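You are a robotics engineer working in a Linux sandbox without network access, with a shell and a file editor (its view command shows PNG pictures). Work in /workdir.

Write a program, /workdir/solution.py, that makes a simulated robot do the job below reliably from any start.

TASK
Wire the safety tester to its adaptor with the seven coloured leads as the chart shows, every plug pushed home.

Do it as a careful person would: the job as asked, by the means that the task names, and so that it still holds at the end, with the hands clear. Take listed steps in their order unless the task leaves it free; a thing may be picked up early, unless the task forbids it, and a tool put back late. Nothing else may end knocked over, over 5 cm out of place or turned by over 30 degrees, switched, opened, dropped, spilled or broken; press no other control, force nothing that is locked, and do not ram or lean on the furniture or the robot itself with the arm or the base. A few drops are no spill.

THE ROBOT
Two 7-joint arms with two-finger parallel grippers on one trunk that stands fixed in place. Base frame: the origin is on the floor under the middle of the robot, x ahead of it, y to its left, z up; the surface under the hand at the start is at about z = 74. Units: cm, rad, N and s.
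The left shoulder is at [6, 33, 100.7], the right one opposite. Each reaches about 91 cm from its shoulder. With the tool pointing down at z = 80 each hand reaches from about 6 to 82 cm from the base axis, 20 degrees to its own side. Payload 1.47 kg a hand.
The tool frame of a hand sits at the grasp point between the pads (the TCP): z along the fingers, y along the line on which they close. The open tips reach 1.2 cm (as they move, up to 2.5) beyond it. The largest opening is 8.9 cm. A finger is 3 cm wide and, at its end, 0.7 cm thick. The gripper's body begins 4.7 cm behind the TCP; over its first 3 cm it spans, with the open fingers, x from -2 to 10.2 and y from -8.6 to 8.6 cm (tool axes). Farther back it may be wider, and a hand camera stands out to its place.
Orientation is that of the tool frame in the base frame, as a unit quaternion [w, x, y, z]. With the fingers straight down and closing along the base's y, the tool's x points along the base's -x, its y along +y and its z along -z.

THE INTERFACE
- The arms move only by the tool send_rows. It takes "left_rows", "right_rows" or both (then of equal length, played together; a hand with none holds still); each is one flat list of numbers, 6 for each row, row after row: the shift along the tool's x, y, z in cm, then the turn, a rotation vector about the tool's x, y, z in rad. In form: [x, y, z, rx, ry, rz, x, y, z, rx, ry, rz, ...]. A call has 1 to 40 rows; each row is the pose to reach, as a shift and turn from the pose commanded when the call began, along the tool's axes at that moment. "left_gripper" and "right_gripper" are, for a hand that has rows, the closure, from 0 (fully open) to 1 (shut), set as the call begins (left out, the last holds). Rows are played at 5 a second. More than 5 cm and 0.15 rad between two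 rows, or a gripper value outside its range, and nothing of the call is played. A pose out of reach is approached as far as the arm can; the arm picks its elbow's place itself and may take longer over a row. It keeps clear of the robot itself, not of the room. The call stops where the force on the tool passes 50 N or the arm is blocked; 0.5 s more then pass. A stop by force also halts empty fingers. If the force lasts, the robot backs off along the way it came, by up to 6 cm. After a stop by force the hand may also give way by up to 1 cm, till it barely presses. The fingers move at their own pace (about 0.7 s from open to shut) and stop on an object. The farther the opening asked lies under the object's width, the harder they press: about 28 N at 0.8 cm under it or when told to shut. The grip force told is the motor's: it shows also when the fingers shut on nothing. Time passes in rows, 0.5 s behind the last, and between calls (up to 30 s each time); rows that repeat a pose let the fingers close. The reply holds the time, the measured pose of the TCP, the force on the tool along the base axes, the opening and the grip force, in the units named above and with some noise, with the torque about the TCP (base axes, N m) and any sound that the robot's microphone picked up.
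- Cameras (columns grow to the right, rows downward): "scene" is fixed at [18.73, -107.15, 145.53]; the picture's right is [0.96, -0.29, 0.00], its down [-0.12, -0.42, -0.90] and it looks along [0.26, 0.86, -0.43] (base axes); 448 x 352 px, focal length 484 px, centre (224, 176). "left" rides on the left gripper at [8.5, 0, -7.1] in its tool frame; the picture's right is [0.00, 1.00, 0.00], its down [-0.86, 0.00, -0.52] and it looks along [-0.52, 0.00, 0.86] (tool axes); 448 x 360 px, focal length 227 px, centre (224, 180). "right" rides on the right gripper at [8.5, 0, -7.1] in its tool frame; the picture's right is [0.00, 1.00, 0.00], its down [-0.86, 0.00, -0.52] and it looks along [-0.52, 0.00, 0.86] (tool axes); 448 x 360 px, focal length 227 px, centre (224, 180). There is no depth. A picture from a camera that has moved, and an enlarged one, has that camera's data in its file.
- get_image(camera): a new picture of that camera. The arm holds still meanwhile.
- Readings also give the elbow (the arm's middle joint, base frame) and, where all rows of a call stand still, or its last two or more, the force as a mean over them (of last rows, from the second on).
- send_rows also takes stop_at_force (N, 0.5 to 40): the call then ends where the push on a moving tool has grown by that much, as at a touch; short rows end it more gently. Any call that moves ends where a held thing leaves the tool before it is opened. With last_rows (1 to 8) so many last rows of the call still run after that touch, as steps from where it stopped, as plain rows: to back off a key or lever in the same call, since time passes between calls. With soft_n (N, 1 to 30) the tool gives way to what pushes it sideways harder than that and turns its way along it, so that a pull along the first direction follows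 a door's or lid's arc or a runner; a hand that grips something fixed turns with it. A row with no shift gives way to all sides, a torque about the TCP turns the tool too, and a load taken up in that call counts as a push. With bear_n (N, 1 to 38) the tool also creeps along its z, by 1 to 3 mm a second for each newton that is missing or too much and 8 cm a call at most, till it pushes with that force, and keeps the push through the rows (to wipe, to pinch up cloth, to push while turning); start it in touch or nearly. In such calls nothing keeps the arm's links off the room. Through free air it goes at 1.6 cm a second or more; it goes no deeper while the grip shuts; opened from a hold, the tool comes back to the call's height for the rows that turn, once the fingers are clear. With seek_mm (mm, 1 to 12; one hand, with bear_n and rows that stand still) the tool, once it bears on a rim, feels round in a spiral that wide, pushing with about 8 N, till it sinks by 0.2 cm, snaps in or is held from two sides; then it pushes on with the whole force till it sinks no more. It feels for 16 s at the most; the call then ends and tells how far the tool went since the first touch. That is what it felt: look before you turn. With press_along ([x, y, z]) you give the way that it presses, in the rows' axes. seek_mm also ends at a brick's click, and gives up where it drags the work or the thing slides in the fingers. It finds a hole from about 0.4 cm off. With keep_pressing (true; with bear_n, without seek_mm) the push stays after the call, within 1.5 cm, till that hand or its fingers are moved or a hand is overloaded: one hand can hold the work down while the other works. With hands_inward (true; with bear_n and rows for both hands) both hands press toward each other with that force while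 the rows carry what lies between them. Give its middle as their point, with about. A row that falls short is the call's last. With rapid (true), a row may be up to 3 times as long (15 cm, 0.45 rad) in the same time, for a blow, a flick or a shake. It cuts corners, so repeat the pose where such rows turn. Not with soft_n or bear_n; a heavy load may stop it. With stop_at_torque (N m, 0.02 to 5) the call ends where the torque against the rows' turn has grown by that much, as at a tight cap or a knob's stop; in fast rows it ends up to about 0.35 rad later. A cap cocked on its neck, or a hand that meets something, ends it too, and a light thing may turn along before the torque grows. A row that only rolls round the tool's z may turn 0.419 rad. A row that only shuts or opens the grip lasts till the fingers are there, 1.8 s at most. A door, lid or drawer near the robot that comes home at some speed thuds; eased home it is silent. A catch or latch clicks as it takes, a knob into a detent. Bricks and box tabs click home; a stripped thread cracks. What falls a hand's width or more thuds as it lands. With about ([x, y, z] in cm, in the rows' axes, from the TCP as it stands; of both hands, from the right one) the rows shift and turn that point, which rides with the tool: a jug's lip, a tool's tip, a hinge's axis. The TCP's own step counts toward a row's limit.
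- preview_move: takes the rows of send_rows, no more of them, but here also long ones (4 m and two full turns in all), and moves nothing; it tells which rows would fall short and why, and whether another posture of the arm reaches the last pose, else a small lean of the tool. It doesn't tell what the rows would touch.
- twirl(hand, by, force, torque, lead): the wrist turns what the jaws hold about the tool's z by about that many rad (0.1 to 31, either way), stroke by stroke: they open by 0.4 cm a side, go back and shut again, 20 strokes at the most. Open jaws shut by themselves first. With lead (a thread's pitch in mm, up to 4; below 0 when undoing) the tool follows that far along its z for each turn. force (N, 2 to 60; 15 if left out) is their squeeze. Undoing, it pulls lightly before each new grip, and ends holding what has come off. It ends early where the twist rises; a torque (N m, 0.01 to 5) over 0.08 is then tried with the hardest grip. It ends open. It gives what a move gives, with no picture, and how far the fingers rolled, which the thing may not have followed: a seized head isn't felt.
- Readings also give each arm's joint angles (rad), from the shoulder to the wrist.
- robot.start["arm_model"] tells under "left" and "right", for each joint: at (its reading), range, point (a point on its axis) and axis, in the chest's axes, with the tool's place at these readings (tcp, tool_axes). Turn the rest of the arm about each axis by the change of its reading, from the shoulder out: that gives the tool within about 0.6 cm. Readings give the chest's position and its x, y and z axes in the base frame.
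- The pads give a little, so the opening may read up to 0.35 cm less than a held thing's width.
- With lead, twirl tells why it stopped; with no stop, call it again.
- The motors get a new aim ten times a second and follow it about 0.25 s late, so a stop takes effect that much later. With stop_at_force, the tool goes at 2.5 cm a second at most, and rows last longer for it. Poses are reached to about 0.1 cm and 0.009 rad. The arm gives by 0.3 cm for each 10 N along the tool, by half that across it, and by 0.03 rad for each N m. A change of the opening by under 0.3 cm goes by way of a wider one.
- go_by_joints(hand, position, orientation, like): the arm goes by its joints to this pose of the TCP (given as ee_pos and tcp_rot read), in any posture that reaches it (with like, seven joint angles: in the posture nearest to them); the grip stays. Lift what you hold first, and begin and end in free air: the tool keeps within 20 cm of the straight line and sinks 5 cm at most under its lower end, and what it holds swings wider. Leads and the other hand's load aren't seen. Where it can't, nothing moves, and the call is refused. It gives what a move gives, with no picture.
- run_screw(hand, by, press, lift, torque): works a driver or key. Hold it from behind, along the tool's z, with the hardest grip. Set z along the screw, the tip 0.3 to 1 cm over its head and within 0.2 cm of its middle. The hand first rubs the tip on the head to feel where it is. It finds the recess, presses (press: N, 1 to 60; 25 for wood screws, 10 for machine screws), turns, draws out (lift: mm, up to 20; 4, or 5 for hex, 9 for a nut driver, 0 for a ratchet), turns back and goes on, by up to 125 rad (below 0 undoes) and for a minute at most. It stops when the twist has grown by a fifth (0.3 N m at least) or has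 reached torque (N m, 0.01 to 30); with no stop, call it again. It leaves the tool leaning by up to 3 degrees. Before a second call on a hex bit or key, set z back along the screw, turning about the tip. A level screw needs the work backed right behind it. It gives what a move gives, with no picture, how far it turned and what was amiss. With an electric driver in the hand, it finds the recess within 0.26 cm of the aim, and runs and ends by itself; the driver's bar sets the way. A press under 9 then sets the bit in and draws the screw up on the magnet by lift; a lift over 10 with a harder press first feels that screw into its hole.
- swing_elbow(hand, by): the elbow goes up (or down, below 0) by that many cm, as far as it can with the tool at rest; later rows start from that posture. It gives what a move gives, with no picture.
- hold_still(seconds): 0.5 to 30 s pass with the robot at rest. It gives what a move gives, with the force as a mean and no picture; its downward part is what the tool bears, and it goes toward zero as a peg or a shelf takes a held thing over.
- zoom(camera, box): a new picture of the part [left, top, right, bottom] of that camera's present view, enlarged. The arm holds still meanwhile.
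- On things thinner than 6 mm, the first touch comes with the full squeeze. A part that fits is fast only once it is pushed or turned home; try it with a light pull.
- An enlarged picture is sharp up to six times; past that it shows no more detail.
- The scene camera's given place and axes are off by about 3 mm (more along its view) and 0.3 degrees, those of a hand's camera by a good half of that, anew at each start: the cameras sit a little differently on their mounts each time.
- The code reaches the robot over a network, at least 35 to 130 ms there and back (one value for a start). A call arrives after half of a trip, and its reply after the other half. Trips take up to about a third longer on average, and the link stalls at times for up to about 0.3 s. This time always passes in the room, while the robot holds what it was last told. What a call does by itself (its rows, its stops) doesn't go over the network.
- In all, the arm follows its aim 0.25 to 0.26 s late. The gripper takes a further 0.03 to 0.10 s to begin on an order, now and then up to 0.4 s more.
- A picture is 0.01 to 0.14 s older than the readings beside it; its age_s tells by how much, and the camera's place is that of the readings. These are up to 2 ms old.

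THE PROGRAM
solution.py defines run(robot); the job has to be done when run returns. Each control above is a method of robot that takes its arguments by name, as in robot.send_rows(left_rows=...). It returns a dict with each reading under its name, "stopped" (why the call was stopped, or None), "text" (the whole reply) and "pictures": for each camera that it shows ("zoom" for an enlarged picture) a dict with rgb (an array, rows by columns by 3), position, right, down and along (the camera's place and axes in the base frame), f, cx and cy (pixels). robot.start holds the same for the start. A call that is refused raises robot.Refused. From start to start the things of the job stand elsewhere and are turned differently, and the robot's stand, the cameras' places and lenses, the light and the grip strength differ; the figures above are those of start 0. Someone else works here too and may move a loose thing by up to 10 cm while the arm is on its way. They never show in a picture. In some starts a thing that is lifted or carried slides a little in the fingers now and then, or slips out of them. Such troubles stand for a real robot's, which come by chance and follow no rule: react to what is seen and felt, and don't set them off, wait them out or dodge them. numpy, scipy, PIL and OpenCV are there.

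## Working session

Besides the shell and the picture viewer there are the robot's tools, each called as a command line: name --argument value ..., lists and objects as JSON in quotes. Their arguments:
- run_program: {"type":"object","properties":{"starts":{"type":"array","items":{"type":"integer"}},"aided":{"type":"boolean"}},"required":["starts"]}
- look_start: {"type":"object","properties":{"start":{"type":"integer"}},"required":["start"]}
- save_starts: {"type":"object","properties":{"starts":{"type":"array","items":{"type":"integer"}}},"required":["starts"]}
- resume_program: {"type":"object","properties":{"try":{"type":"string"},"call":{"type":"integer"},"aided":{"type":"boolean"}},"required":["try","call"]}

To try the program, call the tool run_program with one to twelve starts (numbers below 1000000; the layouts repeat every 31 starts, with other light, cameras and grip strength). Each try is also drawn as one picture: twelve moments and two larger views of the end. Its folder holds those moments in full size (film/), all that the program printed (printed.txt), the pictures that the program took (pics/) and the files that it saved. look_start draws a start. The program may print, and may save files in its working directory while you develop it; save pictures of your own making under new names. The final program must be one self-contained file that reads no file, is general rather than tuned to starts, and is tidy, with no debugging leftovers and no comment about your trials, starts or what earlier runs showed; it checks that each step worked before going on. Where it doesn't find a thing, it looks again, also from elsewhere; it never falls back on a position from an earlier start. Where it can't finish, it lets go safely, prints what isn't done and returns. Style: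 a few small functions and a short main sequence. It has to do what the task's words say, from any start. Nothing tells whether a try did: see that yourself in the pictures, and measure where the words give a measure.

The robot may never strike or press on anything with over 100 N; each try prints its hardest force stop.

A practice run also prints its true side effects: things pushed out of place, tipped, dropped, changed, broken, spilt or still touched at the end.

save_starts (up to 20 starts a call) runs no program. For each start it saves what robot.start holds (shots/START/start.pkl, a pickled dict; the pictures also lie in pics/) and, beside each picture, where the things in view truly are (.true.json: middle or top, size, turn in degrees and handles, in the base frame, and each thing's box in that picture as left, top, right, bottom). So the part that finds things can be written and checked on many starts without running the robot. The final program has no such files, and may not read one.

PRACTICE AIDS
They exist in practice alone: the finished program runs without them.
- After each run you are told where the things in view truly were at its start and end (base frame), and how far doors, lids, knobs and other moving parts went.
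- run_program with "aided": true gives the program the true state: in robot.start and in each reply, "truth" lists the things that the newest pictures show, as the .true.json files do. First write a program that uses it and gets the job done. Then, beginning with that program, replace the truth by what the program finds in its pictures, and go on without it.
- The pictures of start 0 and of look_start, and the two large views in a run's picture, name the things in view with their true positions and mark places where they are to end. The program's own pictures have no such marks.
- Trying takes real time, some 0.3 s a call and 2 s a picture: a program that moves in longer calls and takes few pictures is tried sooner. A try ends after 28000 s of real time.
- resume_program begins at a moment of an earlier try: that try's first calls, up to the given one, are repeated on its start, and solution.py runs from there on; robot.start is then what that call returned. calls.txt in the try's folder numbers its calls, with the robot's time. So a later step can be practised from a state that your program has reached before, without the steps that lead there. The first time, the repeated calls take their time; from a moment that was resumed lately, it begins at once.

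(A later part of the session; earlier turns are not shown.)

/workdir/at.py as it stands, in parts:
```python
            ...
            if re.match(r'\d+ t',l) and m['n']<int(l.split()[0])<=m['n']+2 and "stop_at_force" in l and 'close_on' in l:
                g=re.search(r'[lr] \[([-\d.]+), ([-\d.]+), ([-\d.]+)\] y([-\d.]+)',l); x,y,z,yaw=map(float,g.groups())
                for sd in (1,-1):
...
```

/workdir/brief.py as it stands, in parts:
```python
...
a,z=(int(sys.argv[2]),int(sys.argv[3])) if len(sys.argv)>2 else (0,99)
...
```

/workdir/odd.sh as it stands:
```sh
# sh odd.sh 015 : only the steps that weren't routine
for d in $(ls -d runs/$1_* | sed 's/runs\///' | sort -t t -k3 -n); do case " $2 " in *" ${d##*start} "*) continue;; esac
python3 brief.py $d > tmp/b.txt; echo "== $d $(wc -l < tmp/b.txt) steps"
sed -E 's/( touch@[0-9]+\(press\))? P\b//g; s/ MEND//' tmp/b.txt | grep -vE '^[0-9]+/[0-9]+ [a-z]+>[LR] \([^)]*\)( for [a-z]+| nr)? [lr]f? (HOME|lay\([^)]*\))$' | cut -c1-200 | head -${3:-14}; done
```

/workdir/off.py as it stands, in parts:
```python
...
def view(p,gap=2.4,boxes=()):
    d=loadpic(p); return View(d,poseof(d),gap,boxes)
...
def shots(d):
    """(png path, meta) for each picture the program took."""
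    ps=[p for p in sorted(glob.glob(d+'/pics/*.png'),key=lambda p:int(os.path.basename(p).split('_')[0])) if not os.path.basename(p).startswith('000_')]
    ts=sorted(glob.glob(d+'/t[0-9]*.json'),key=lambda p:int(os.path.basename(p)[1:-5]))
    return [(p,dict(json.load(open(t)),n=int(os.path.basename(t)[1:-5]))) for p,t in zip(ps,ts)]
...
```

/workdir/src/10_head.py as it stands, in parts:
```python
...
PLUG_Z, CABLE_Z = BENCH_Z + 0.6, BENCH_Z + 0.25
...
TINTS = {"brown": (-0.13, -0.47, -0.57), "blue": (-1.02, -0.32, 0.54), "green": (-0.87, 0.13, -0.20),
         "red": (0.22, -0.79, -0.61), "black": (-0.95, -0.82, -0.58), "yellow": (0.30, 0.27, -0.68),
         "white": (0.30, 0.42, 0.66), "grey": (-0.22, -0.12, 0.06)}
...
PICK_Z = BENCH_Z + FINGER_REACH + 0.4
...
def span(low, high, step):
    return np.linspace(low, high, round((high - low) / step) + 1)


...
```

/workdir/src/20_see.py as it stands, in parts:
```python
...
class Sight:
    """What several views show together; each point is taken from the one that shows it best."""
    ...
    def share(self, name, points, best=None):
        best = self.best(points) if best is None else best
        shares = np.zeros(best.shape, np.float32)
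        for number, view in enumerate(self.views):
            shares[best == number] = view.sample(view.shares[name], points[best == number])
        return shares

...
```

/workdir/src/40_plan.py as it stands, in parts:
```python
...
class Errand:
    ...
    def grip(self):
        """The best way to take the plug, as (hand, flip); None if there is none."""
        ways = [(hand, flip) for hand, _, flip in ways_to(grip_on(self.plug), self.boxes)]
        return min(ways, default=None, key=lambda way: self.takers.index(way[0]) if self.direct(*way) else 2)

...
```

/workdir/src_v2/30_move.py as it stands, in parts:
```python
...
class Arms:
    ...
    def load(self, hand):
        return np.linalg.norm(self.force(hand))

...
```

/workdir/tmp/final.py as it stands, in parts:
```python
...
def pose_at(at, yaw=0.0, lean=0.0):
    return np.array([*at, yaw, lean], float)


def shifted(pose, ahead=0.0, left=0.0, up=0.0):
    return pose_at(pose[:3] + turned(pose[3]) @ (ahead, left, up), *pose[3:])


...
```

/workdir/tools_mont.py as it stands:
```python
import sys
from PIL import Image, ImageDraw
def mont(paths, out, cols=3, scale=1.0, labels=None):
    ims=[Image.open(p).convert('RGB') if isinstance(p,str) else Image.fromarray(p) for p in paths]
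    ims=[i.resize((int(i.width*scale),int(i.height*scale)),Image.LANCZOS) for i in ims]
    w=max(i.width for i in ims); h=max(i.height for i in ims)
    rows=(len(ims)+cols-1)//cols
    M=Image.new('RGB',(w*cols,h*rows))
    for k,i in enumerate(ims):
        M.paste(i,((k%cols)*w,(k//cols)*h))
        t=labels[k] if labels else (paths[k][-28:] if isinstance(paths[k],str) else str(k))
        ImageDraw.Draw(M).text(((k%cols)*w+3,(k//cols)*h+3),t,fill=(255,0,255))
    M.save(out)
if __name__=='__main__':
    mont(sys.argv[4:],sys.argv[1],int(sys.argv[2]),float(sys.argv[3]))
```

```bash
cd /workdir && sh odd.sh 027 "" 34; python3 - <<'EOF'
from PIL import Image
ims=[Image.open('/workdir/runs/027_start%d/film.png'%s).crop((640,600,1280,1000)) for s in (92,101)]
o=Image.new('RGB',(1280,400)); [o.paste(i,(640*k,0)) for k,i in enumerate(ims)]; o.resize((1792,560)).save('/workdir/tmp/a.png')
EOF
```

```text
== 027_start91 28 steps
8/147 bro>L (52,3 -0.5) l noseek(-0.4,0.1,0.3) touch@162(press) HOME
21/386 red>L (48,-19 -2.0) nr r g1.69 lay(40,3 0.4)
23/432 FAR red>L (42,7 0.4) l draw[8] tow(33,-6)
27/512 blu>L (39,-2 0.7) l HOME touch@563(close_on)
== 027_start92 62 steps
4/78 yel>R (57,-25 0.4) for bro nohand draw[8] g0.29 tow(50,-28)
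6/108 yel>L (56,-20 0.3) for bro r touch@113(close_on) g2.41
7/120 yel>L (56,-20 0.3) for bro r touch@125(close_on) g2.41
8/132 yel>L (56,-20 0.3) for bro r draw[8] g0.30 tow(45,-21)
13/221 red>L (49,-27 -1.2) r noseek(-0.8,0.3,0.1) touch@237(press) HOME
14/244 red>R (63,-1 0.6) nohand draw[8] notow e0.0
15/258 red>R (63,-1 0.6) nohand draw[8] notow e0.0
16/272 red>R (63,-1 0.5) nohand draw[8] notow e0.0
17/286 FAR red>R (50,-0 0.4) r draw[8] notow e0.0
18/307 FAR red>R (50,-0 0.2) r draw[8] touch@323(close_on) g2.46 notow e1.0
19/330 FAR red>R (50,0 1.2) l draw[8] touch@345(close_on) g0.28 touch@348(draw_out) tow(40,-7)
20/355 red>R (58,-2 2.3) nohand T draw[0] none
21/360 red>R (58,-2 2.2) nohand T draw[0] none
22/365 red>R (58,-2 2.3) nohand T draw[0] none
23/370 red>R (58,-2 2.2) nohand T draw[0] none
24/375 red>R (58,-2 2.2) nohand T draw[0] none
25/380 red>R (58,-2 2.2) nohand T draw[0] none
26/385 FAR red>R (47,-3 1.4) l T draw[8] notow e0.0
27/404 FAR red>R (47,-3 1.4) l T draw[8] notow e0.0
28/423 FAR red>R (47,-3 1.3) l T draw[8] notow e0.0
29/442 FAR red>R (47,-3 1.4) l T draw[8] notow e0.0
30/462 FAR red>R (47,-3 1.5) l T draw[8] notow e0.0
31/481 FAR red>R (47,-3 1.4) l T draw[8] notow e0.0
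37/591 gre>R (39,-18 -0.5) r noseek(-0.2,-0.2,0.1) HOME
44/721 red>R (58,-2 -0.2) nohand T draw[8] touch@726(close_on) g2.40 notow e1.0
45/733 red>R (59,-2 -0.4) nohand T draw[8] touch@743(close_on) g0.28 touch@746(draw_out) tow(39,-9)
46/753 red>R (58,-2 2.2) nohand T draw[0] none
47/758 FAR red>R (40,-8 -2.2) r T draw[8] g0.31 touch@775(draw_out) tow(45,-13)
48/783 red>R (48,-11 0.6) r T movedNone
49/790 red>R (48,-10 0.7) l T movedNone
50/797 red>R (48,-10 0.7) l T draw[8] touch@802(close_on) g0.30 touch@805(draw_out) tow(45,-13)
51/812 red>R (59,-3 -0.6) nohand T draw[8] touch@817(close_on) g0.33 touch@820(draw_out) tow(55,-2)
52/827 FAR red>R (44,-12 -2.8) r T draw[8] touch@842(close_on) g2.41 notow e1.0
53/849 red>R (59,-2 0.1) nohand T draw[8] touch@854(close_on) g0.45 touch@857(draw_out) tow(55,-2)
== 027_start93 28 steps
== 027_start94 28 steps
0/13 bla>L (60,20 -0.1) for bro nohand draw[8] g0.12 tow(48,21)
3/57 whi>L (60,8 0.0) for bro nohand draw[8] g0.31 tow(52,8)
5/88 whi>R (60,3 -0.0) for bro nohand draw[8] g0.34 tow(52,3)
13/225 red>L (43,7 0.1) l noseek(-0.7,-0.1,0.5) touch@240(press) lay(39,-2 -0.6)
23/405 gre>R (48,-25 -0.6) r T HOME
24/421 gre>L (51,9 1.4) l T HOME
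== 027_start95 38 steps
8/147 yel>L (52,-26 -1.3) r touch@151(close_on) g2.42
9/158 yel>L (52,-26 -1.3) r touch@163(close_on) g2.42
10/170 yel>L (52,-26 -1.3) r draw[8] g0.24 tow(38,-0)
16/277 whi>R (49,12 0.5) nr l touch@282(close_on) lay(38,-11 -0.7)
18/313 whi>R (39,-12 -1.1) r own0.27
24/418 gre>R (40,-15 -0.1) r T g1.68 HOME
25/436 gre>L (51,5 1.4) l T noseek(-0.3,0.0,0.2) touch@451(insert) lay(44,5 1.3)FAILED
26/462 FAR gre>L (59,5 1.0) nohand T draw[8] notow e0.0
27/481 FAR gre>L (59,5 1.0) nohand T draw[8] notow e0.0
28/500 FAR gre>L (59,5 1.0) nohand T draw[8] g0.35 touch@518(draw_out) tow(56,-3)
29/526 FAR gre>L (59,5 1.0) nohand T draw[8] touch@540(close_on) g0.09 notow e1.0
30/549 FAR gre>L (59,5 1.0) nohand T draw[8] g0.20 touch@565(draw_out) tow(54,-12)
31/572 gre>L (53,-2 0.3) l T movedNone
32/579 gre>L (53,-2 0.3) l T movedNone
33/586 gre>L (53,-2 0.3) l T draw[8] touch@591(close_on) g0.21 touch@594(draw_out) tow(40,0) touch@596(let_go) HOOK
34/603 gre>L (44,-1 0.8) l T HOME
37/655 blu>L (39,-12 1.1) l HOME g1.33
== 027_start96 29 steps
== 027_start97 28 steps
5/96 whi>R (58,3 0.2) for bro l HIND2200 hold0.0 lay(51,13 0.9)
11/198 yel>L (46,-6 -0.8) l noseek(-0.6,-0.1,0.1) touch@212(press) HOME
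13/237 whi>R (51,13 1.0) nr l touch@242(close_on) lay(48,-16 -0.7)
16/292 gre>R (58,22 0.8) nr l touch@297(close_on) lay(42,-6 -0.4)
== 027_start98 25 steps
8/152 yel>L (55,-19 -0.2) r HIND1100 hold0.0 lay(42,-0 0.4)
9/169 yel>L (42,0 0.9) l touch@174(close_on) HOME
10/188 yel>R (53,-33 -1.0) r noseek(0.3,-0.1,0.2) HOME
24/445 blu>L (39,-6 1.8) l HOME touch@565(close_on)
== 027_start99 26 steps
4/79 yel>R (59,-22 0.4) for bro nohand draw[7] g0.27 tow(52,-29)
5/94 yel>R (57,-24 0.7) for bro nohand draw[8] g0.28 tow(51,-30)
12/215 whi>L (54,21 0.8) l noseek(-0.5,-0.2,0.1) SLIP@228 touch@230(press) HOME
25/452 blu>L (39,-12 0.4) l g1.66 noseek(-0.9,0.1,-0.4) touch@468(press) HOME g1.31
== 027_start100 27 steps
14/245 whi>R (30,-8 -1.0) r own0.27
15/259 whi>R (31,-8 -1.0) r own0.27
16/273 whi>R (31,-8 -1.1) r draw[8] g0.31 tow(27,4)
== 027_start101 28 steps
10/183 yel>L (52,-17 -0.9) l touch@188(close_on) g2.42
14/248 whi>L (45,23 1.0) r touch@253(close_on) HOME
17/301 gre>L (46,29 0.9) l noseek(-0.2,0.0,0.1) touch@317(press) HOME
24/435 bla>R (39,-2 -0.0) r g1.68 HOME
27/489 blu>L (39,-6 0.8) l HOME touch@524(close_on) SLIP@570 g0.00 PRESS(black right 0.00) touch@575(close_on) g2.00 PRESS(black right 2.00)
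== 027_start102 22 steps
2/49 gre>R (61,17 -0.8) for bro nohand draw[8] g0.32 tow(52,19)
13/239 gre>R (55,9 0.5) nr l T lay(38,-14 -0.7)
14/256 gre>R (39,-14 -0.3) r T touch@261(close_on) noseek(0.1,0.1,-0.1) HOME
15/278 gre>L (51,5 0.9) l T HOME
21/387 blu>L (38,-11 1.4) l HOME touch@471(close_on) g1.32
```

View /workdir/tmp/a.png

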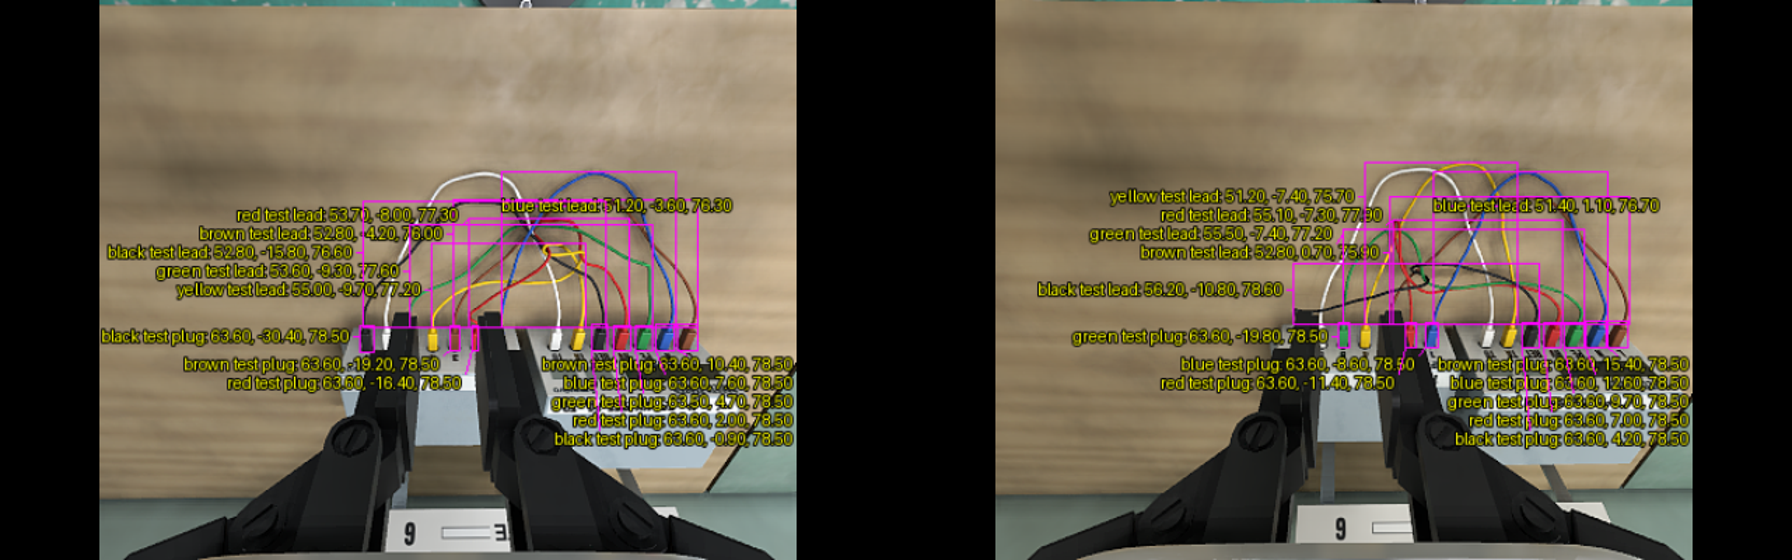

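```bash
cd /workdir && awk '/^566 /,/^579 /' runs/027_start101/log.txt | sed 's/complete>//; s/ r[0-9]*([0-9.]*)//' | cut -c1-250; echo; grep -B4 "close_on gap 2.4" runs/027_start{92,95,101}/log.txt | grep -E "# close |n1 \{'stop" | cut -c1-190 | head -14; python3 at.py 027 92:111 95:149,320 101:186 100:252,266 91:393,425
```

```text
566 t907.5 mplete>press_all>press_home>close_on>ask send n3  r [61.75, -25.44, 83.5] y0.01 F[-0.3, -1.3, -0.3] g2.00 j [ 0.1  1.8 -3. ] 
567 t909.1 e>press_all>press_home>close_on>trim>ask send n1  r [62.19, -25.52, 83.24] y0.01 F[-0.2, 0.1, -0.7] g2.00 j [ 0.1  1.8 -3. ] 
568 t910.5 mplete>press_all>press_home>close_on>ask send n1 {'stop_at_force': 5} r [62.13, -25.54, 80.79] y0.01 F[-0.2, 0.0, 0.2] g2.00 j [ 0.1  1.8 -3. ] 
569 t911.3 e>press_all>press_home>close_on>trim>ask send n1  r [62.13, -25.45, 80.82] y0.01 F[-0.6, -1.0, 0.9] g1.96 j [ 0.1  1.8 -3. ] 
570 t912.6 mplete>press_all>press_home>close_on>ask send n1  r [62.31, -24.91, 81.67] y0.01 F[-0.3, 1.4, 3.0] g0.00 j [ 0.1  1.8 -3. ] ['stopped in row 1 (right hand): the held thing left the tool; the commanded pose is now the measured one']
   # close_on gap 0.00 [-0.3, 1.4, 3.0]
   # press black right gap 0.00 [0.28 0.43 0.87 0.01]
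571 t913.3 press_all>press_home>let_go>ask send n1  r [62.23, -25.17, 81.42] y0.01 F[-0.9, 0.3, 0.1] g2.00 j [ 0.1  1.8 -3. ] 
572 t917.6 press_all>press_home>let_go>ask send n3 {'stop_at_force': 5} r [62.46, -25.25, 91.11] y0.02 F[-1.3, 0.0, 0.7] g2.00 j [ 0.1  1.7 -3. ] 
573 t918.9 mplete>press_all>press_home>close_on>ask send n3  r [61.98, -25.69, 82.71] y0.01 F[0.8, 0.6, 0.0] g2.00 j [ 0.1  1.8 -3. ] 
574 t919.7 e>press_all>press_home>close_on>trim>ask send n1  r [62.08, -25.25, 82.76] y0.01 F[-0.9, 0.9, 0.4] g2.00 j [ 0.1  1.8 -3. ] 
575 t921.6 mplete>press_all>press_home>close_on>ask send n1 {'stop_at_force': 5} r [61.99, -25.3, 80.71] y0.01 F[-0.6, -0.7, 1.5] g2.00 j [ 0.1  1.8 -3. ] ["stopped in row 1 (right hand): the force on the tool changed by as much as was asked; the com
   # close_on gap 2.00 [-0.6, -0.7, 1.5]
   # press black right gap 2.00 [-0.04  0.04 -0.09 -0.  ]
576 t922.3 press_all>press_home>let_go>ask send n1  r [62.01, -25.23, 80.69] y0.01 F[-0.1, -0.6, 2.4] g1.96 j [ 0.1  1.8 -3. ] 
577 t927.0 press_all>press_home>let_go>ask send n3 {'stop_at_force': 5} r [62.24, -25.43, 91.01] y0.01 F[-0.2, 0.7, 0.1] g2.02 j [ 0.   1.7 -3. ] 
578 t928.7 mplete>press_all>press_home>approach>ask send n2  r [62.17, -22.71, 91.09] y0.01 F[0.8, 0.6, 0.1] g2.02 j [ 0.1  1.7 -2.9] 
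579 t930.6 mplete>press_all>press_home>close_on>ask send n3  r [62.06, -22.36, 83.19] y0.01 F[-0.5, -0.1, 0.5] g2.02 j [ 0.1  1.8 -2.9] 

runs/027_start92/log.txt-   # close [ 55.7  -20.17  74.6 ] 0.35 m0.95 hold -1.3 hindrance [np.int64(0), np.int64(0), np.int64(0), np.int64(0)]
runs/027_start92/log.txt-113 t191.3 r260(2.4) ete>step>fetch>deliver>take>close_on>ask send n1 {'stop_at_force': 5} r [54.53, -20.78, 77.61] y0.10 F[-0.5, 0.2, 0.5] g2.41 j [ 0.4  2.1 -3.1] 
runs/027_start92/log.txt-   # close [ 55.63 -20.21  74.6 ] 0.35 m0.95 hold -1.3 hindrance [np.int64(0), np.int64(0), np.int64(0), np.int64(0)]
runs/027_start92/log.txt-125 t209.8 r285(1.8) ete>step>fetch>deliver>take>close_on>ask send n1 {'stop_at_force': 5} r [54.52, -20.71, 77.63] y0.10 F[0.5, 0.1, 0.7] g2.41 j [ 0.4  2.1 -3. ] [
runs/027_start92/log.txt-323 t525.5 r730(6.3) omplete>step>fetch>draw_out>close_on>ask send n1 {'stop_at_force': 5} r [52.97, -2.61, 77.21] y-2.48 F[2.1, 1.0, 1.9] g2.46 j [ 0.5  1.9 -0. ] [
runs/027_start92/log.txt-726 t1154.4 r1785(7.1) omplete>step>fetch>draw_out>close_on>ask send n1 {'stop_at_force': 5} r [54.37, -0.21, 77.02] y0.29 F[1.2, 1.6, 2.5] g2.40 j [ 0.5  1.7 -2.8] 
runs/027_start92/log.txt-842 t1352.4 r2088(4.8) omplete>step>fetch>draw_out>close_on>ask send n1 {'stop_at_force': 5} r [51.42, -3.38, 77.11] y-2.29 F[-0.6, 0.2, 1.6] g2.41 j [ 0.5  1.9 -0.2
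runs/027_start92/log.txt-896 t1463.1 r2227(4.4) omplete>step>fetch>draw_out>close_on>ask send n1 {'stop_at_force': 5} r [53.18, -2.25, 77.05] y0.40 F[1.5, -0.1, 1.4] g2.42 j [ 0.6  1.8 -3. ]
runs/027_start95/log.txt-   # close [ 51.45 -25.45  74.6 ] -1.35 m0.95 hold -1.3 hindrance [np.int64(0), np.int64(0), np.int64(1), np.int64(3)]
runs/027_start95/log.txt-151 t217.1 r336(1.9) ete>step>fetch>deliver>take>close_on>ask send n1 {'stop_at_force': 5} r [51.12, -24.18, 77.7] y-1.36 F[0.5, 0.2, 0.0] g2.42 j [ 0.4  2.3 -1.7] [
runs/027_start95/log.txt-   # close [ 51.49 -25.49  74.6 ] -1.35 m0.95 hold -1.3 hindrance [np.int64(0), np.int64(0), np.int64(1), np.int64(3)]
runs/027_start95/log.txt-163 t235.1 r355(1.7) ete>step>fetch>deliver>take>close_on>ask send n1 {'stop_at_force': 5} r [51.33, -24.35, 77.73] y-1.35 F[-0.2, -0.7, -0.6] g2.42 j [ 0.3  2.3 -1.
runs/027_start101/log.txt-   # close [ 52.47 -17.33  74.6 ] -0.91 m0.96 hold -1.3 hindrance [np.int64(0), np.int64(0), np.int64(0), np.int64(0)]
runs/027_start101/log.txt-188 t280.2 r391(2.7) ete>step>fetch>deliver>take>close_on>ask send n1 {'stop_at_force': 5} l [51.83, -16.09, 77.62] y-0.67 F[0.2, -1.2, 1.6] g2.42 j [ 0.6  1.2 -2.9
```

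View /workdir/tmp/a.png

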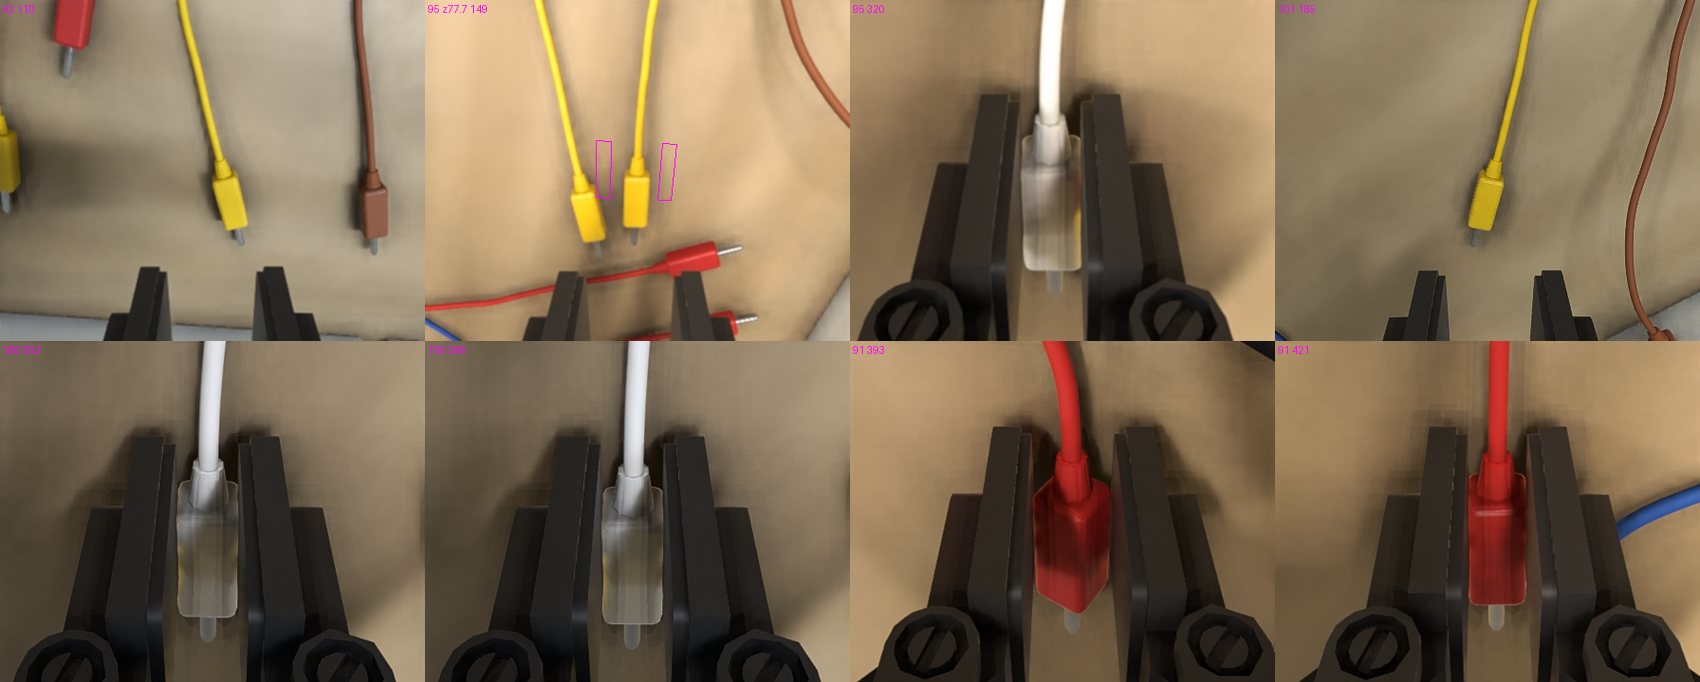

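```bash
cd /workdir && python3 brief.py 027_start92 9 14; python3 brief.py 027_start92 53 62; python3 brief.py 027_start95 19 26; python3 maps.py 027_start92 10,11,12,13,14,20,26,46,55; cp tmp/a.png tmp/b.png; python3 maps.py 027_start95 22,23,24,25,26,31
```

```text
9/147 bro>L (54,-8 0.3) l HOME
10/166 bro>R (56,-13 -0.5) r HOME
11/185 yel>L (50,-21 0.1) r HOME
12/203 yel>R (54,-31 -0.0) r HOME
13/221 red>L (49,-27 -1.2) r noseek(-0.8,0.3,0.1) touch@237(press) HOME
53/849 red>R (59,-2 0.1) nohand T draw[8] touch@854(close_on) g0.45 touch@857(draw_out) tow(55,-2)
54/864 red>R (59,-1 0.1) nohand T draw[8] touch@869(close_on) g0.21 touch@872(draw_out) tow(43,-15)
55/879 red>R (59,-2 2.9) nohand T draw[0] none
56/884 red>R (46,-12 -2.4) r T movedNone
57/891 red>R (46,-12 -2.4) r T draw[8] touch@896(close_on) g2.42 notow e1.0
58/903 FAR red>R (44,-12 -2.5) r T draw[8] notow e0.0
59/922 FAR red>R (44,-12 -2.5) r T draw[8] g0.28 touch@940(draw_out) tow(51,3) touch@942(let_go) HOOK
60/949 red>R (55,1 -1.3) r T HIND2200 hold0.0 lay(39,-4 -1.3)
61/966 red>R (40,-3 -0.7) r T HOME touch@985(press) P touch@994(press) P touch@1000(close_on) touch@1002(press) P P P touch@1028(press) P touch@1036(press) P touch@1045(press) P touch@1054(press) P touch@1062(press) P touch@1071(press) P touch@1080(press) P touch@1089(press) P touch@1097(press) P
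19/327 whi>R (39,-12 -1.2) r HOME
20/346 bla>R (53,15 0.2) nr l lay(38,-3 -0.4)
21/363 bla>L (54,23 0.5) l HOME
22/382 bla>R (39,-5 -0.5) r HOME
23/400 gre>R (50,12 1.5) l lay(38,-17 -0.7)
24/418 gre>R (40,-15 -0.1) r T g1.68 HOME
25/436 gre>L (51,5 1.4) l T noseek(-0.3,0.0,0.2) touch@451(insert) lay(44,5 1.3)FAILED MEND
62
38
```

View /workdir/tmp/b.png

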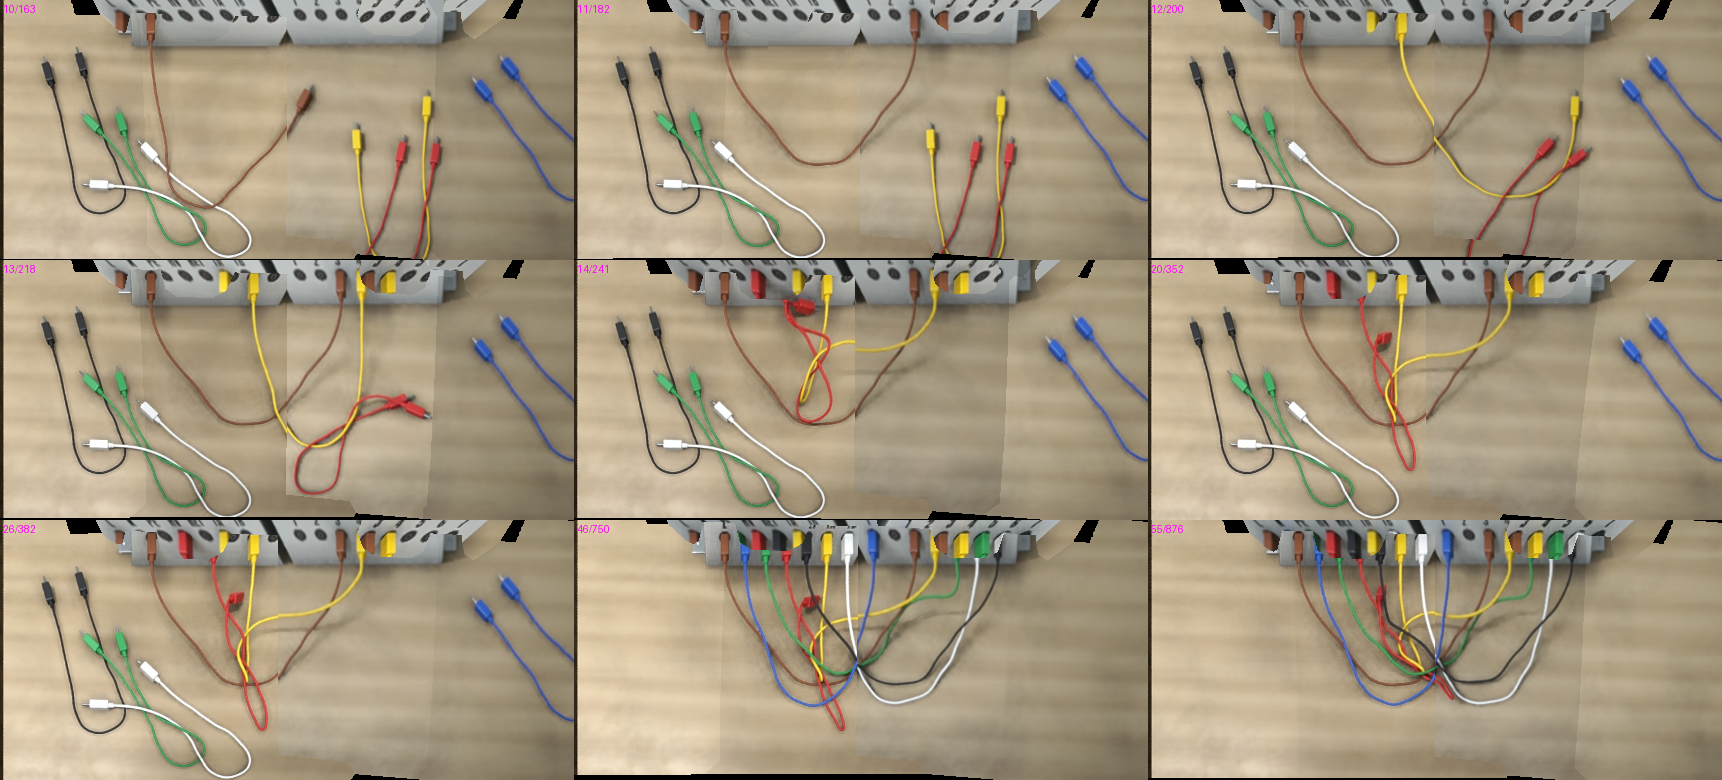

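View /workdir/tmp/a.png

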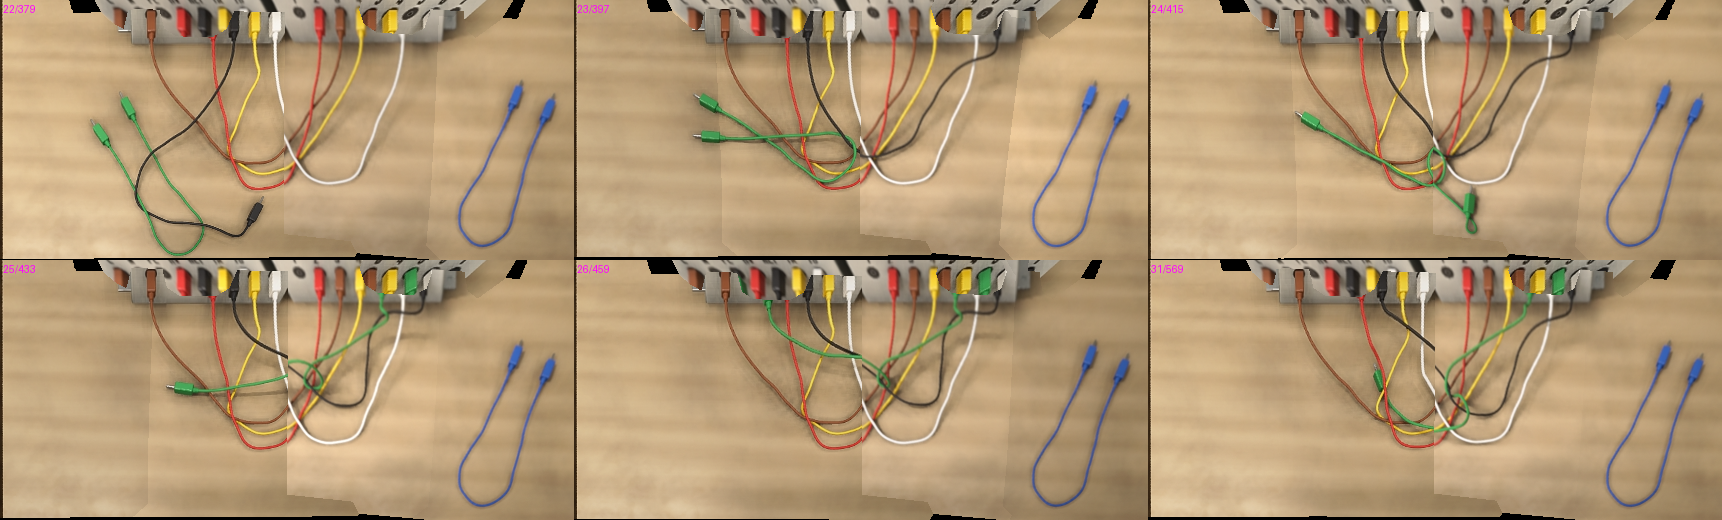

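```bash
cd /workdir && awk '/^445 /,/^459 /' runs/027_start95/log.txt | sed 's/complete>//; s/ r[0-9]*([0-9.]*)//; s/ j \[[^]]*\]//' | cut -c1-330;  awk '/^223 /,/^238 /' runs/027_start92/log.txt | grep "#" | cut -c1-200; python3 at.py 027 92:224,228 95:456
```

```text
445 t704.2 step>fetch>deliver>take>ask send n4 {'stop_at_force': 5} l [50.94, 1.08, 80.24] y1.37 F[0.2, -0.1, -1.0] g1.20 
446 t711.4 fetch>deliver>plug_in>carry>approach>ask send n16 {'stop_at_force': 5} l [59.8, 4.76, 81.05] y0.01 F[0.8, 0.1, 1.0] g1.20 
447 t712.1 lete>step>fetch>deliver>plug_in>trim>ask send n1 {'stop_at_force': 5} l [59.7, 4.69, 80.95] y0.01 F[-0.8, -0.4, -0.6] g1.20 
448 t730.0 te>step>fetch>deliver>plug_in>insert>ask send n3 {'bear_n': 17, 'press_along': [-1, 0, 0], 'seek_mm': 7} l [61.63, 4.71, 80.99] y0.04 F[-8.3, 6.1, -7.8] g1.20 ['the left tool went since the first touch: [0.45, -0.04, 0.11]']
   # seek - - [-0.32  0.02  0.19  0.03 -0.05] False
449 t732.1 te>step>fetch>deliver>plug_in>insert>ask send n1 {'stop_at_force': 5} l [62.17, 4.27, 81.83] y0.03 F[0.2, 0.0, 0.2] g1.16 
450 t733.1 te>step>fetch>deliver>plug_in>insert>ask send n1 {'stop_at_force': 5} l [61.83, 4.5, 81.18] y0.01 F[1.9, 0.6, 4.1] g1.16 
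451 t734.1 te>step>fetch>deliver>plug_in>insert>ask send n1 {'stop_at_force': 5} l [61.71, 4.44, 81.41] y0.00 F[-2.6, -1.8, 5.2] g0.00 ["stopped in row 1 (left hand): the force on the tool changed by as much as was asked; the commanded pose now lies on the row's line, as far along as the tool got"]
452 t736.4 p>fetch>deliver>plug_in>insert>press>ask send n9 {'stop_at_force': 22} l [62.96, 4.41, 81.54] y0.00 F[-5.9, -1.5, 6.3] g0.00 
453 zoom {'camera': 'left', 'box': [168, 215, 280, 305]} step>fetch>deliver>plug_in>ask
454 t738.8 step>fetch>deliver>plug_in>ask send n3 {'stop_at_force': 5} l [58.66, 4.98, 80.55] y0.01 F[0.4, -0.1, -0.2] g0.00 
   # lay_down [43.91  4.62 76.9   1.3   0.  ] gap 0.00 False
455 t739.8 tch>deliver>lay_down>set_down>let_go>ask send n1  l [58.65, 4.97, 80.51] y0.01 F[-1.4, -1.2, 0.8] g2.41 
456 t748.4 tch>deliver>lay_down>set_down>let_go>ask send n6 {'stop_at_force': 5} l [58.75, 4.79, 100.82] y0.01 F[0.0, -0.2, -0.3] g2.41 
457 t751.1 step>survey>ask send n7  l [35.75, 11.04, 110.05] y0.01 F[-0.3, -0.2, -0.1] g2.41 | r [35.68, -31.43, 110.26] y-0.09 F[-0.4, -0.5, -0.1] g2.44 j [ 0.2  2.3 -2.9] 
458 t752.6 step>survey>mend_posture>ask go_b n0 {'hand': 'left', 'position': [35.660134731467366, 10.874444556975112, 110.0], 'orientation': [0.09983341664682815, -0.0, 0.9950041652780258, 0.0], 'like': [0.35, -0.6, 0.25, 2.2, 0.1, 1.5, -2.6]} l [35.67, 10.83, 109.97] y-0.00 F[0.1, -0.4, -0.6] g2.41 
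459 zoom {'camera': 'left', 'box': [15, 25, 240, 206]} step>survey>ask
   # close [ 49.62 -26.49  74.6 ] -1.20 m0.88 hold -1.3 hindrance [np.int64(0), np.int64(0), np.int64(1), np.int64(2)]
   # close_on gap 1.22 [1.6, 0.7, 2.7]
   # held own 0.99
   # seek - - [-0.84  0.3   0.15 -0.06 -0.04] False
   # seated [-0.18 -0.01 -0.05 -0.  ]
```

View /workdir/tmp/a.png

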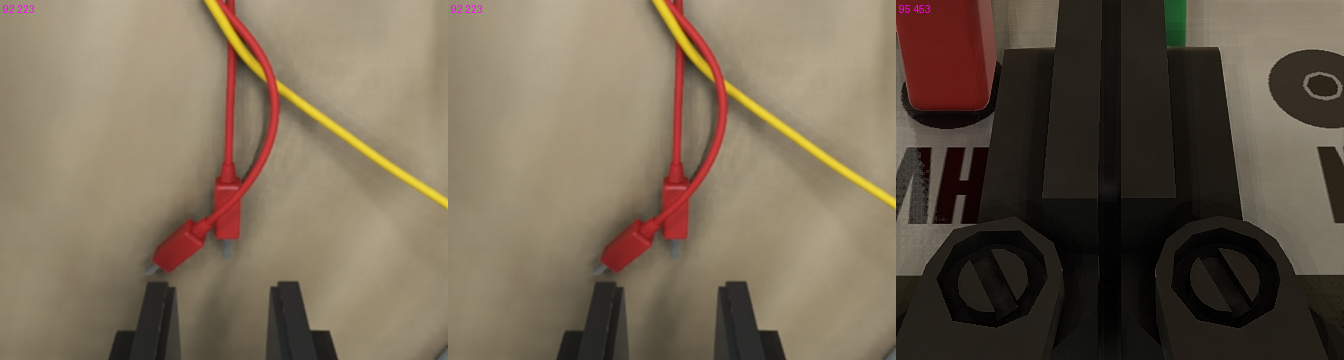

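```bash
cd /workdir && cat off.py | head -40; cat > t21.py <<'EOF'
import sys,re,glob,pickle
from off import *
rows=[]
for d in sorted(glob.glob('runs/02[567]_*')):
    L=open(d+'/log.txt').read().split('\n'); info={}; n=0
    for i,l in enumerate(L):
        w=l.split()
        if not w: continue
        if w[0]=='#':
            if w[1]=='advance':
                col=w[2]; g=re.search(r"\('(\w+)', ([\d.]+)\)",l); flip=float(g.group(2)) if g else 0
            if w[1]=='close': hold=float(w[w.index('hold')+1])
            if w[1]=='held': info[n]=(col,flip,hold,float(w[3]),pose)
        else:
            n=int(w[0]); g=re.search(r'[lr] \[([-\d.]+), ([-\d.]+), ([-\d.]+)\] y([-\d.]+)',l)
            if g: pose=list(map(float,g.groups()))
    for p,m in shots(d):
        if m['n'] not in info: continue
        col,flip,hold,own,pose=info[m['n']]; grip=pose_at((*pose[:2],PICK_Z),pose[3]); ahead=np.cos(flip)
        close=Sight([view(p)],grip[:2]-12,grip[:2]+12,close=True)
        al=span(-2.6,1,0.1)
        top=np.array([shifted(grip,ahead*(a-hold),up=PLUG_Z+(0.55 if a>-1.4 else 0.25)-PICK_Z)[:3] for a in al])
        rows.append((d[5:],m['n'],col,flip,hold,own,{c:close.share(c,top) for c in TINTS}))
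pickle.dump(rows,open('tmp/held.pkl','wb')); print(len(rows))
EOF
timeout 570 python3 t21.py
```

```text
import json, glob, numpy as np, cv2, time, os
from PIL import Image
from scipy.spatial.transform import Rotation
G={'NOTE':lambda *a: print('  #',*a)}
for f in sorted(glob.glob('/workdir/src/[0-9]*.py')): exec(compile(open(f).read(),f,'exec'),G)
globals().update({k:v for k,v in G.items() if not k.startswith('__')})
np.set_printoptions(precision=2,suppress=True,linewidth=200)
def loadpic(p):
    d=json.load(open(p.replace('.png','.json'))); d['rgb']=np.array(Image.open(p).convert('RGB')); return d
def poseof(d):
    r,dn,a=[np.array(d[k]) for k in ('right','down','along')]
    x=-0.8557*dn-0.5175*a; z=-0.5175*dn+0.8557*a
    p=np.array(d['position'])-8.5*x+7.1*z
    return np.array([*p,np.arctan2(-r[0],r[1]),np.arcsin(-x[2])])
def view(p,gap=2.4,boxes=()):
    d=loadpic(p); return View(d,poseof(d),gap,boxes)
PAL={'brown':(150,70,30),'blue':(0,0,255),'green':(0,200,0),'red':(255,0,0),'black':(0,0,0),'yellow':(255,255,0),'white':(255,255,255),'grey':(0,200,200),'wood':(130,120,110)}
def labels(v):
    im=sum(v.shares[n][...,None]*np.array(c) for n,c in PAL.items())
    im[v.open==0]=im[v.open==0]*.4+np.array([80,0,80]); return im.clip(0,255).astype(np.uint8)
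def draw(v,im,p,s=1,col=(255,0,255),pitch=0):
    for part in (BODY_SHAPE,*TAIL_SHAPE,PIN_SHAPE):
        uv=(v.project(p.at+part@turned(p.yaw,pitch).T)+.5)*s-.5
        cv2.polylines(im,[cv2.convexHull((uv*16).astype(np.int32))],True,col,1,cv2.LINE_AA,4)
    uv=v.project(p.at)*s; cv2.putText(im,'%s%.2f'%(p.colour[:3],p.match),(int(uv[0])+6,int(uv[1])),0,.33,(255,0,255))
def shots(d):
    """(png path, meta) for each picture the program took."""
    ps=[p for p in sorted(glob.glob(d+'/pics/*.png'),key=lambda p:int(os.path.basename(p).split('_')[0])) if not os.path.basename(p).startswith('000_')]
    ts=sorted(glob.glob(d+'/t[0-9]*.json'),key=lambda p:int(os.path.basename(p)[1:-5]))
    return [(p,dict(json.load(open(t)),n=int(os.path.basename(t)[1:-5]))) for p,t in zip(ps,ts)]
def trueplugs(metas):
    T={}
    for m in metas:
        for e in m['truth'] or []:
            if 'test plug' in e['name']:
                y=np.deg2rad(e['yaw']+90); T[(e['name'],round(e['centre'][0]),round(e['centre'][1]))]=Plug(e['name'].split()[0],np.array(e['centre'])-.38*heading(y),y)
    return list(T.values())
1019
```

```bash
cd /workdir && sed -i 's/(BODY_SHAPE,\*TAIL_SHAPE,PIN_SHAPE)/(*COLOURED_SHAPE,PIN_SHAPE)/' off.py && cat > t22.py <<'EOF'
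import pickle,numpy as np
rows=pickle.load(open('tmp/held.pkl','rb')); C="brown blue green red black yellow white".split()
def ev(s,c):
    own=s[c].mean(); g=s['grey'].mean()*(c in('black','white')); foreign=sum(s[k].mean() for k in C if k!=c)
    return own,g,foreign
for name,rule in (('own+g>0.4',lambda o,g,f:o+g>0.4),('own+g>max(f,.2)',lambda o,g,f:o+g>max(f,.2)),('own+g>f+.15',lambda o,g,f:o+g>f+.15),('own+g>f',lambda o,g,f:o+g>f)):
    miss=[(r[0],r[1],r[2],r[4],np.round(ev(r[6],r[2]),2).tolist()) for r in rows if not rule(*ev(r[6],r[2]))]
    fa=[(r[2],c) for r in rows for c in C if c!=r[2] and rule(*ev(r[6],c))]
    from collections import Counter
    print(name,'miss',len(miss),miss[:6],'false',Counter(fa))
low=sorted(rows,key=lambda r:(lambda o,g,f:o+g-f)(*ev(r[6],r[2])))[:10]
for r in low: print(r[:6],np.round(ev(r[6],r[2]),2))
EOF
python3 t22.py
```

```text
own+g>0.4 miss 2 [('025_start72', 327, 'white', -1.3, [0.20000000298023224, 0.1899999976158142, 0.12999999523162842]), ('027_start95', 320, 'white', -1.3, [0.17000000178813934, 0.10999999940395355, 0.07999999821186066])] false Counter({('white', 'black'): 16})
own+g>max(f,.2) miss 0 [] false Counter({('white', 'black'): 12})
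own+g>f+.15 miss 0 [] false Counter({('white', 'black'): 2})
own+g>f miss 0 [] false Counter({('white', 'black'): 12})
('027_start95', 320, 'white', 0.0, -1.3, 0.27) [0.17 0.11 0.08]
('025_start72', 327, 'white', 0.0, -1.3, 0.62) [0.2  0.19 0.13]
('025_start71', 87, 'brown', 0.0, -1.3, 0.91) [0.64 0.   0.35]
('027_start95', 335, 'white', 0.0, -1.3, 0.46) [0.26 0.14 0.06]
('025_start66', 347, 'brown', 0.0, -1.3, 0.92) [0.68 0.   0.31]
('025_start71', 193, 'white', 0.0, -1.3, 0.89) [0.43 0.16 0.17]
('026_start80', 236, 'white', 0.0, -1.3, 0.61) [0.33 0.11 0.02]
('026_start83', 233, 'white', 0.0, -1.3, 0.75) [0.45 0.06 0.08]
('025_start71', 20, 'white', 0.0, -1.3, 0.78) [0.3  0.23 0.06]
('027_start95', 230, 'red', 3.141592653589793, -1.3, 1.0) [0.72 0.   0.24]
```

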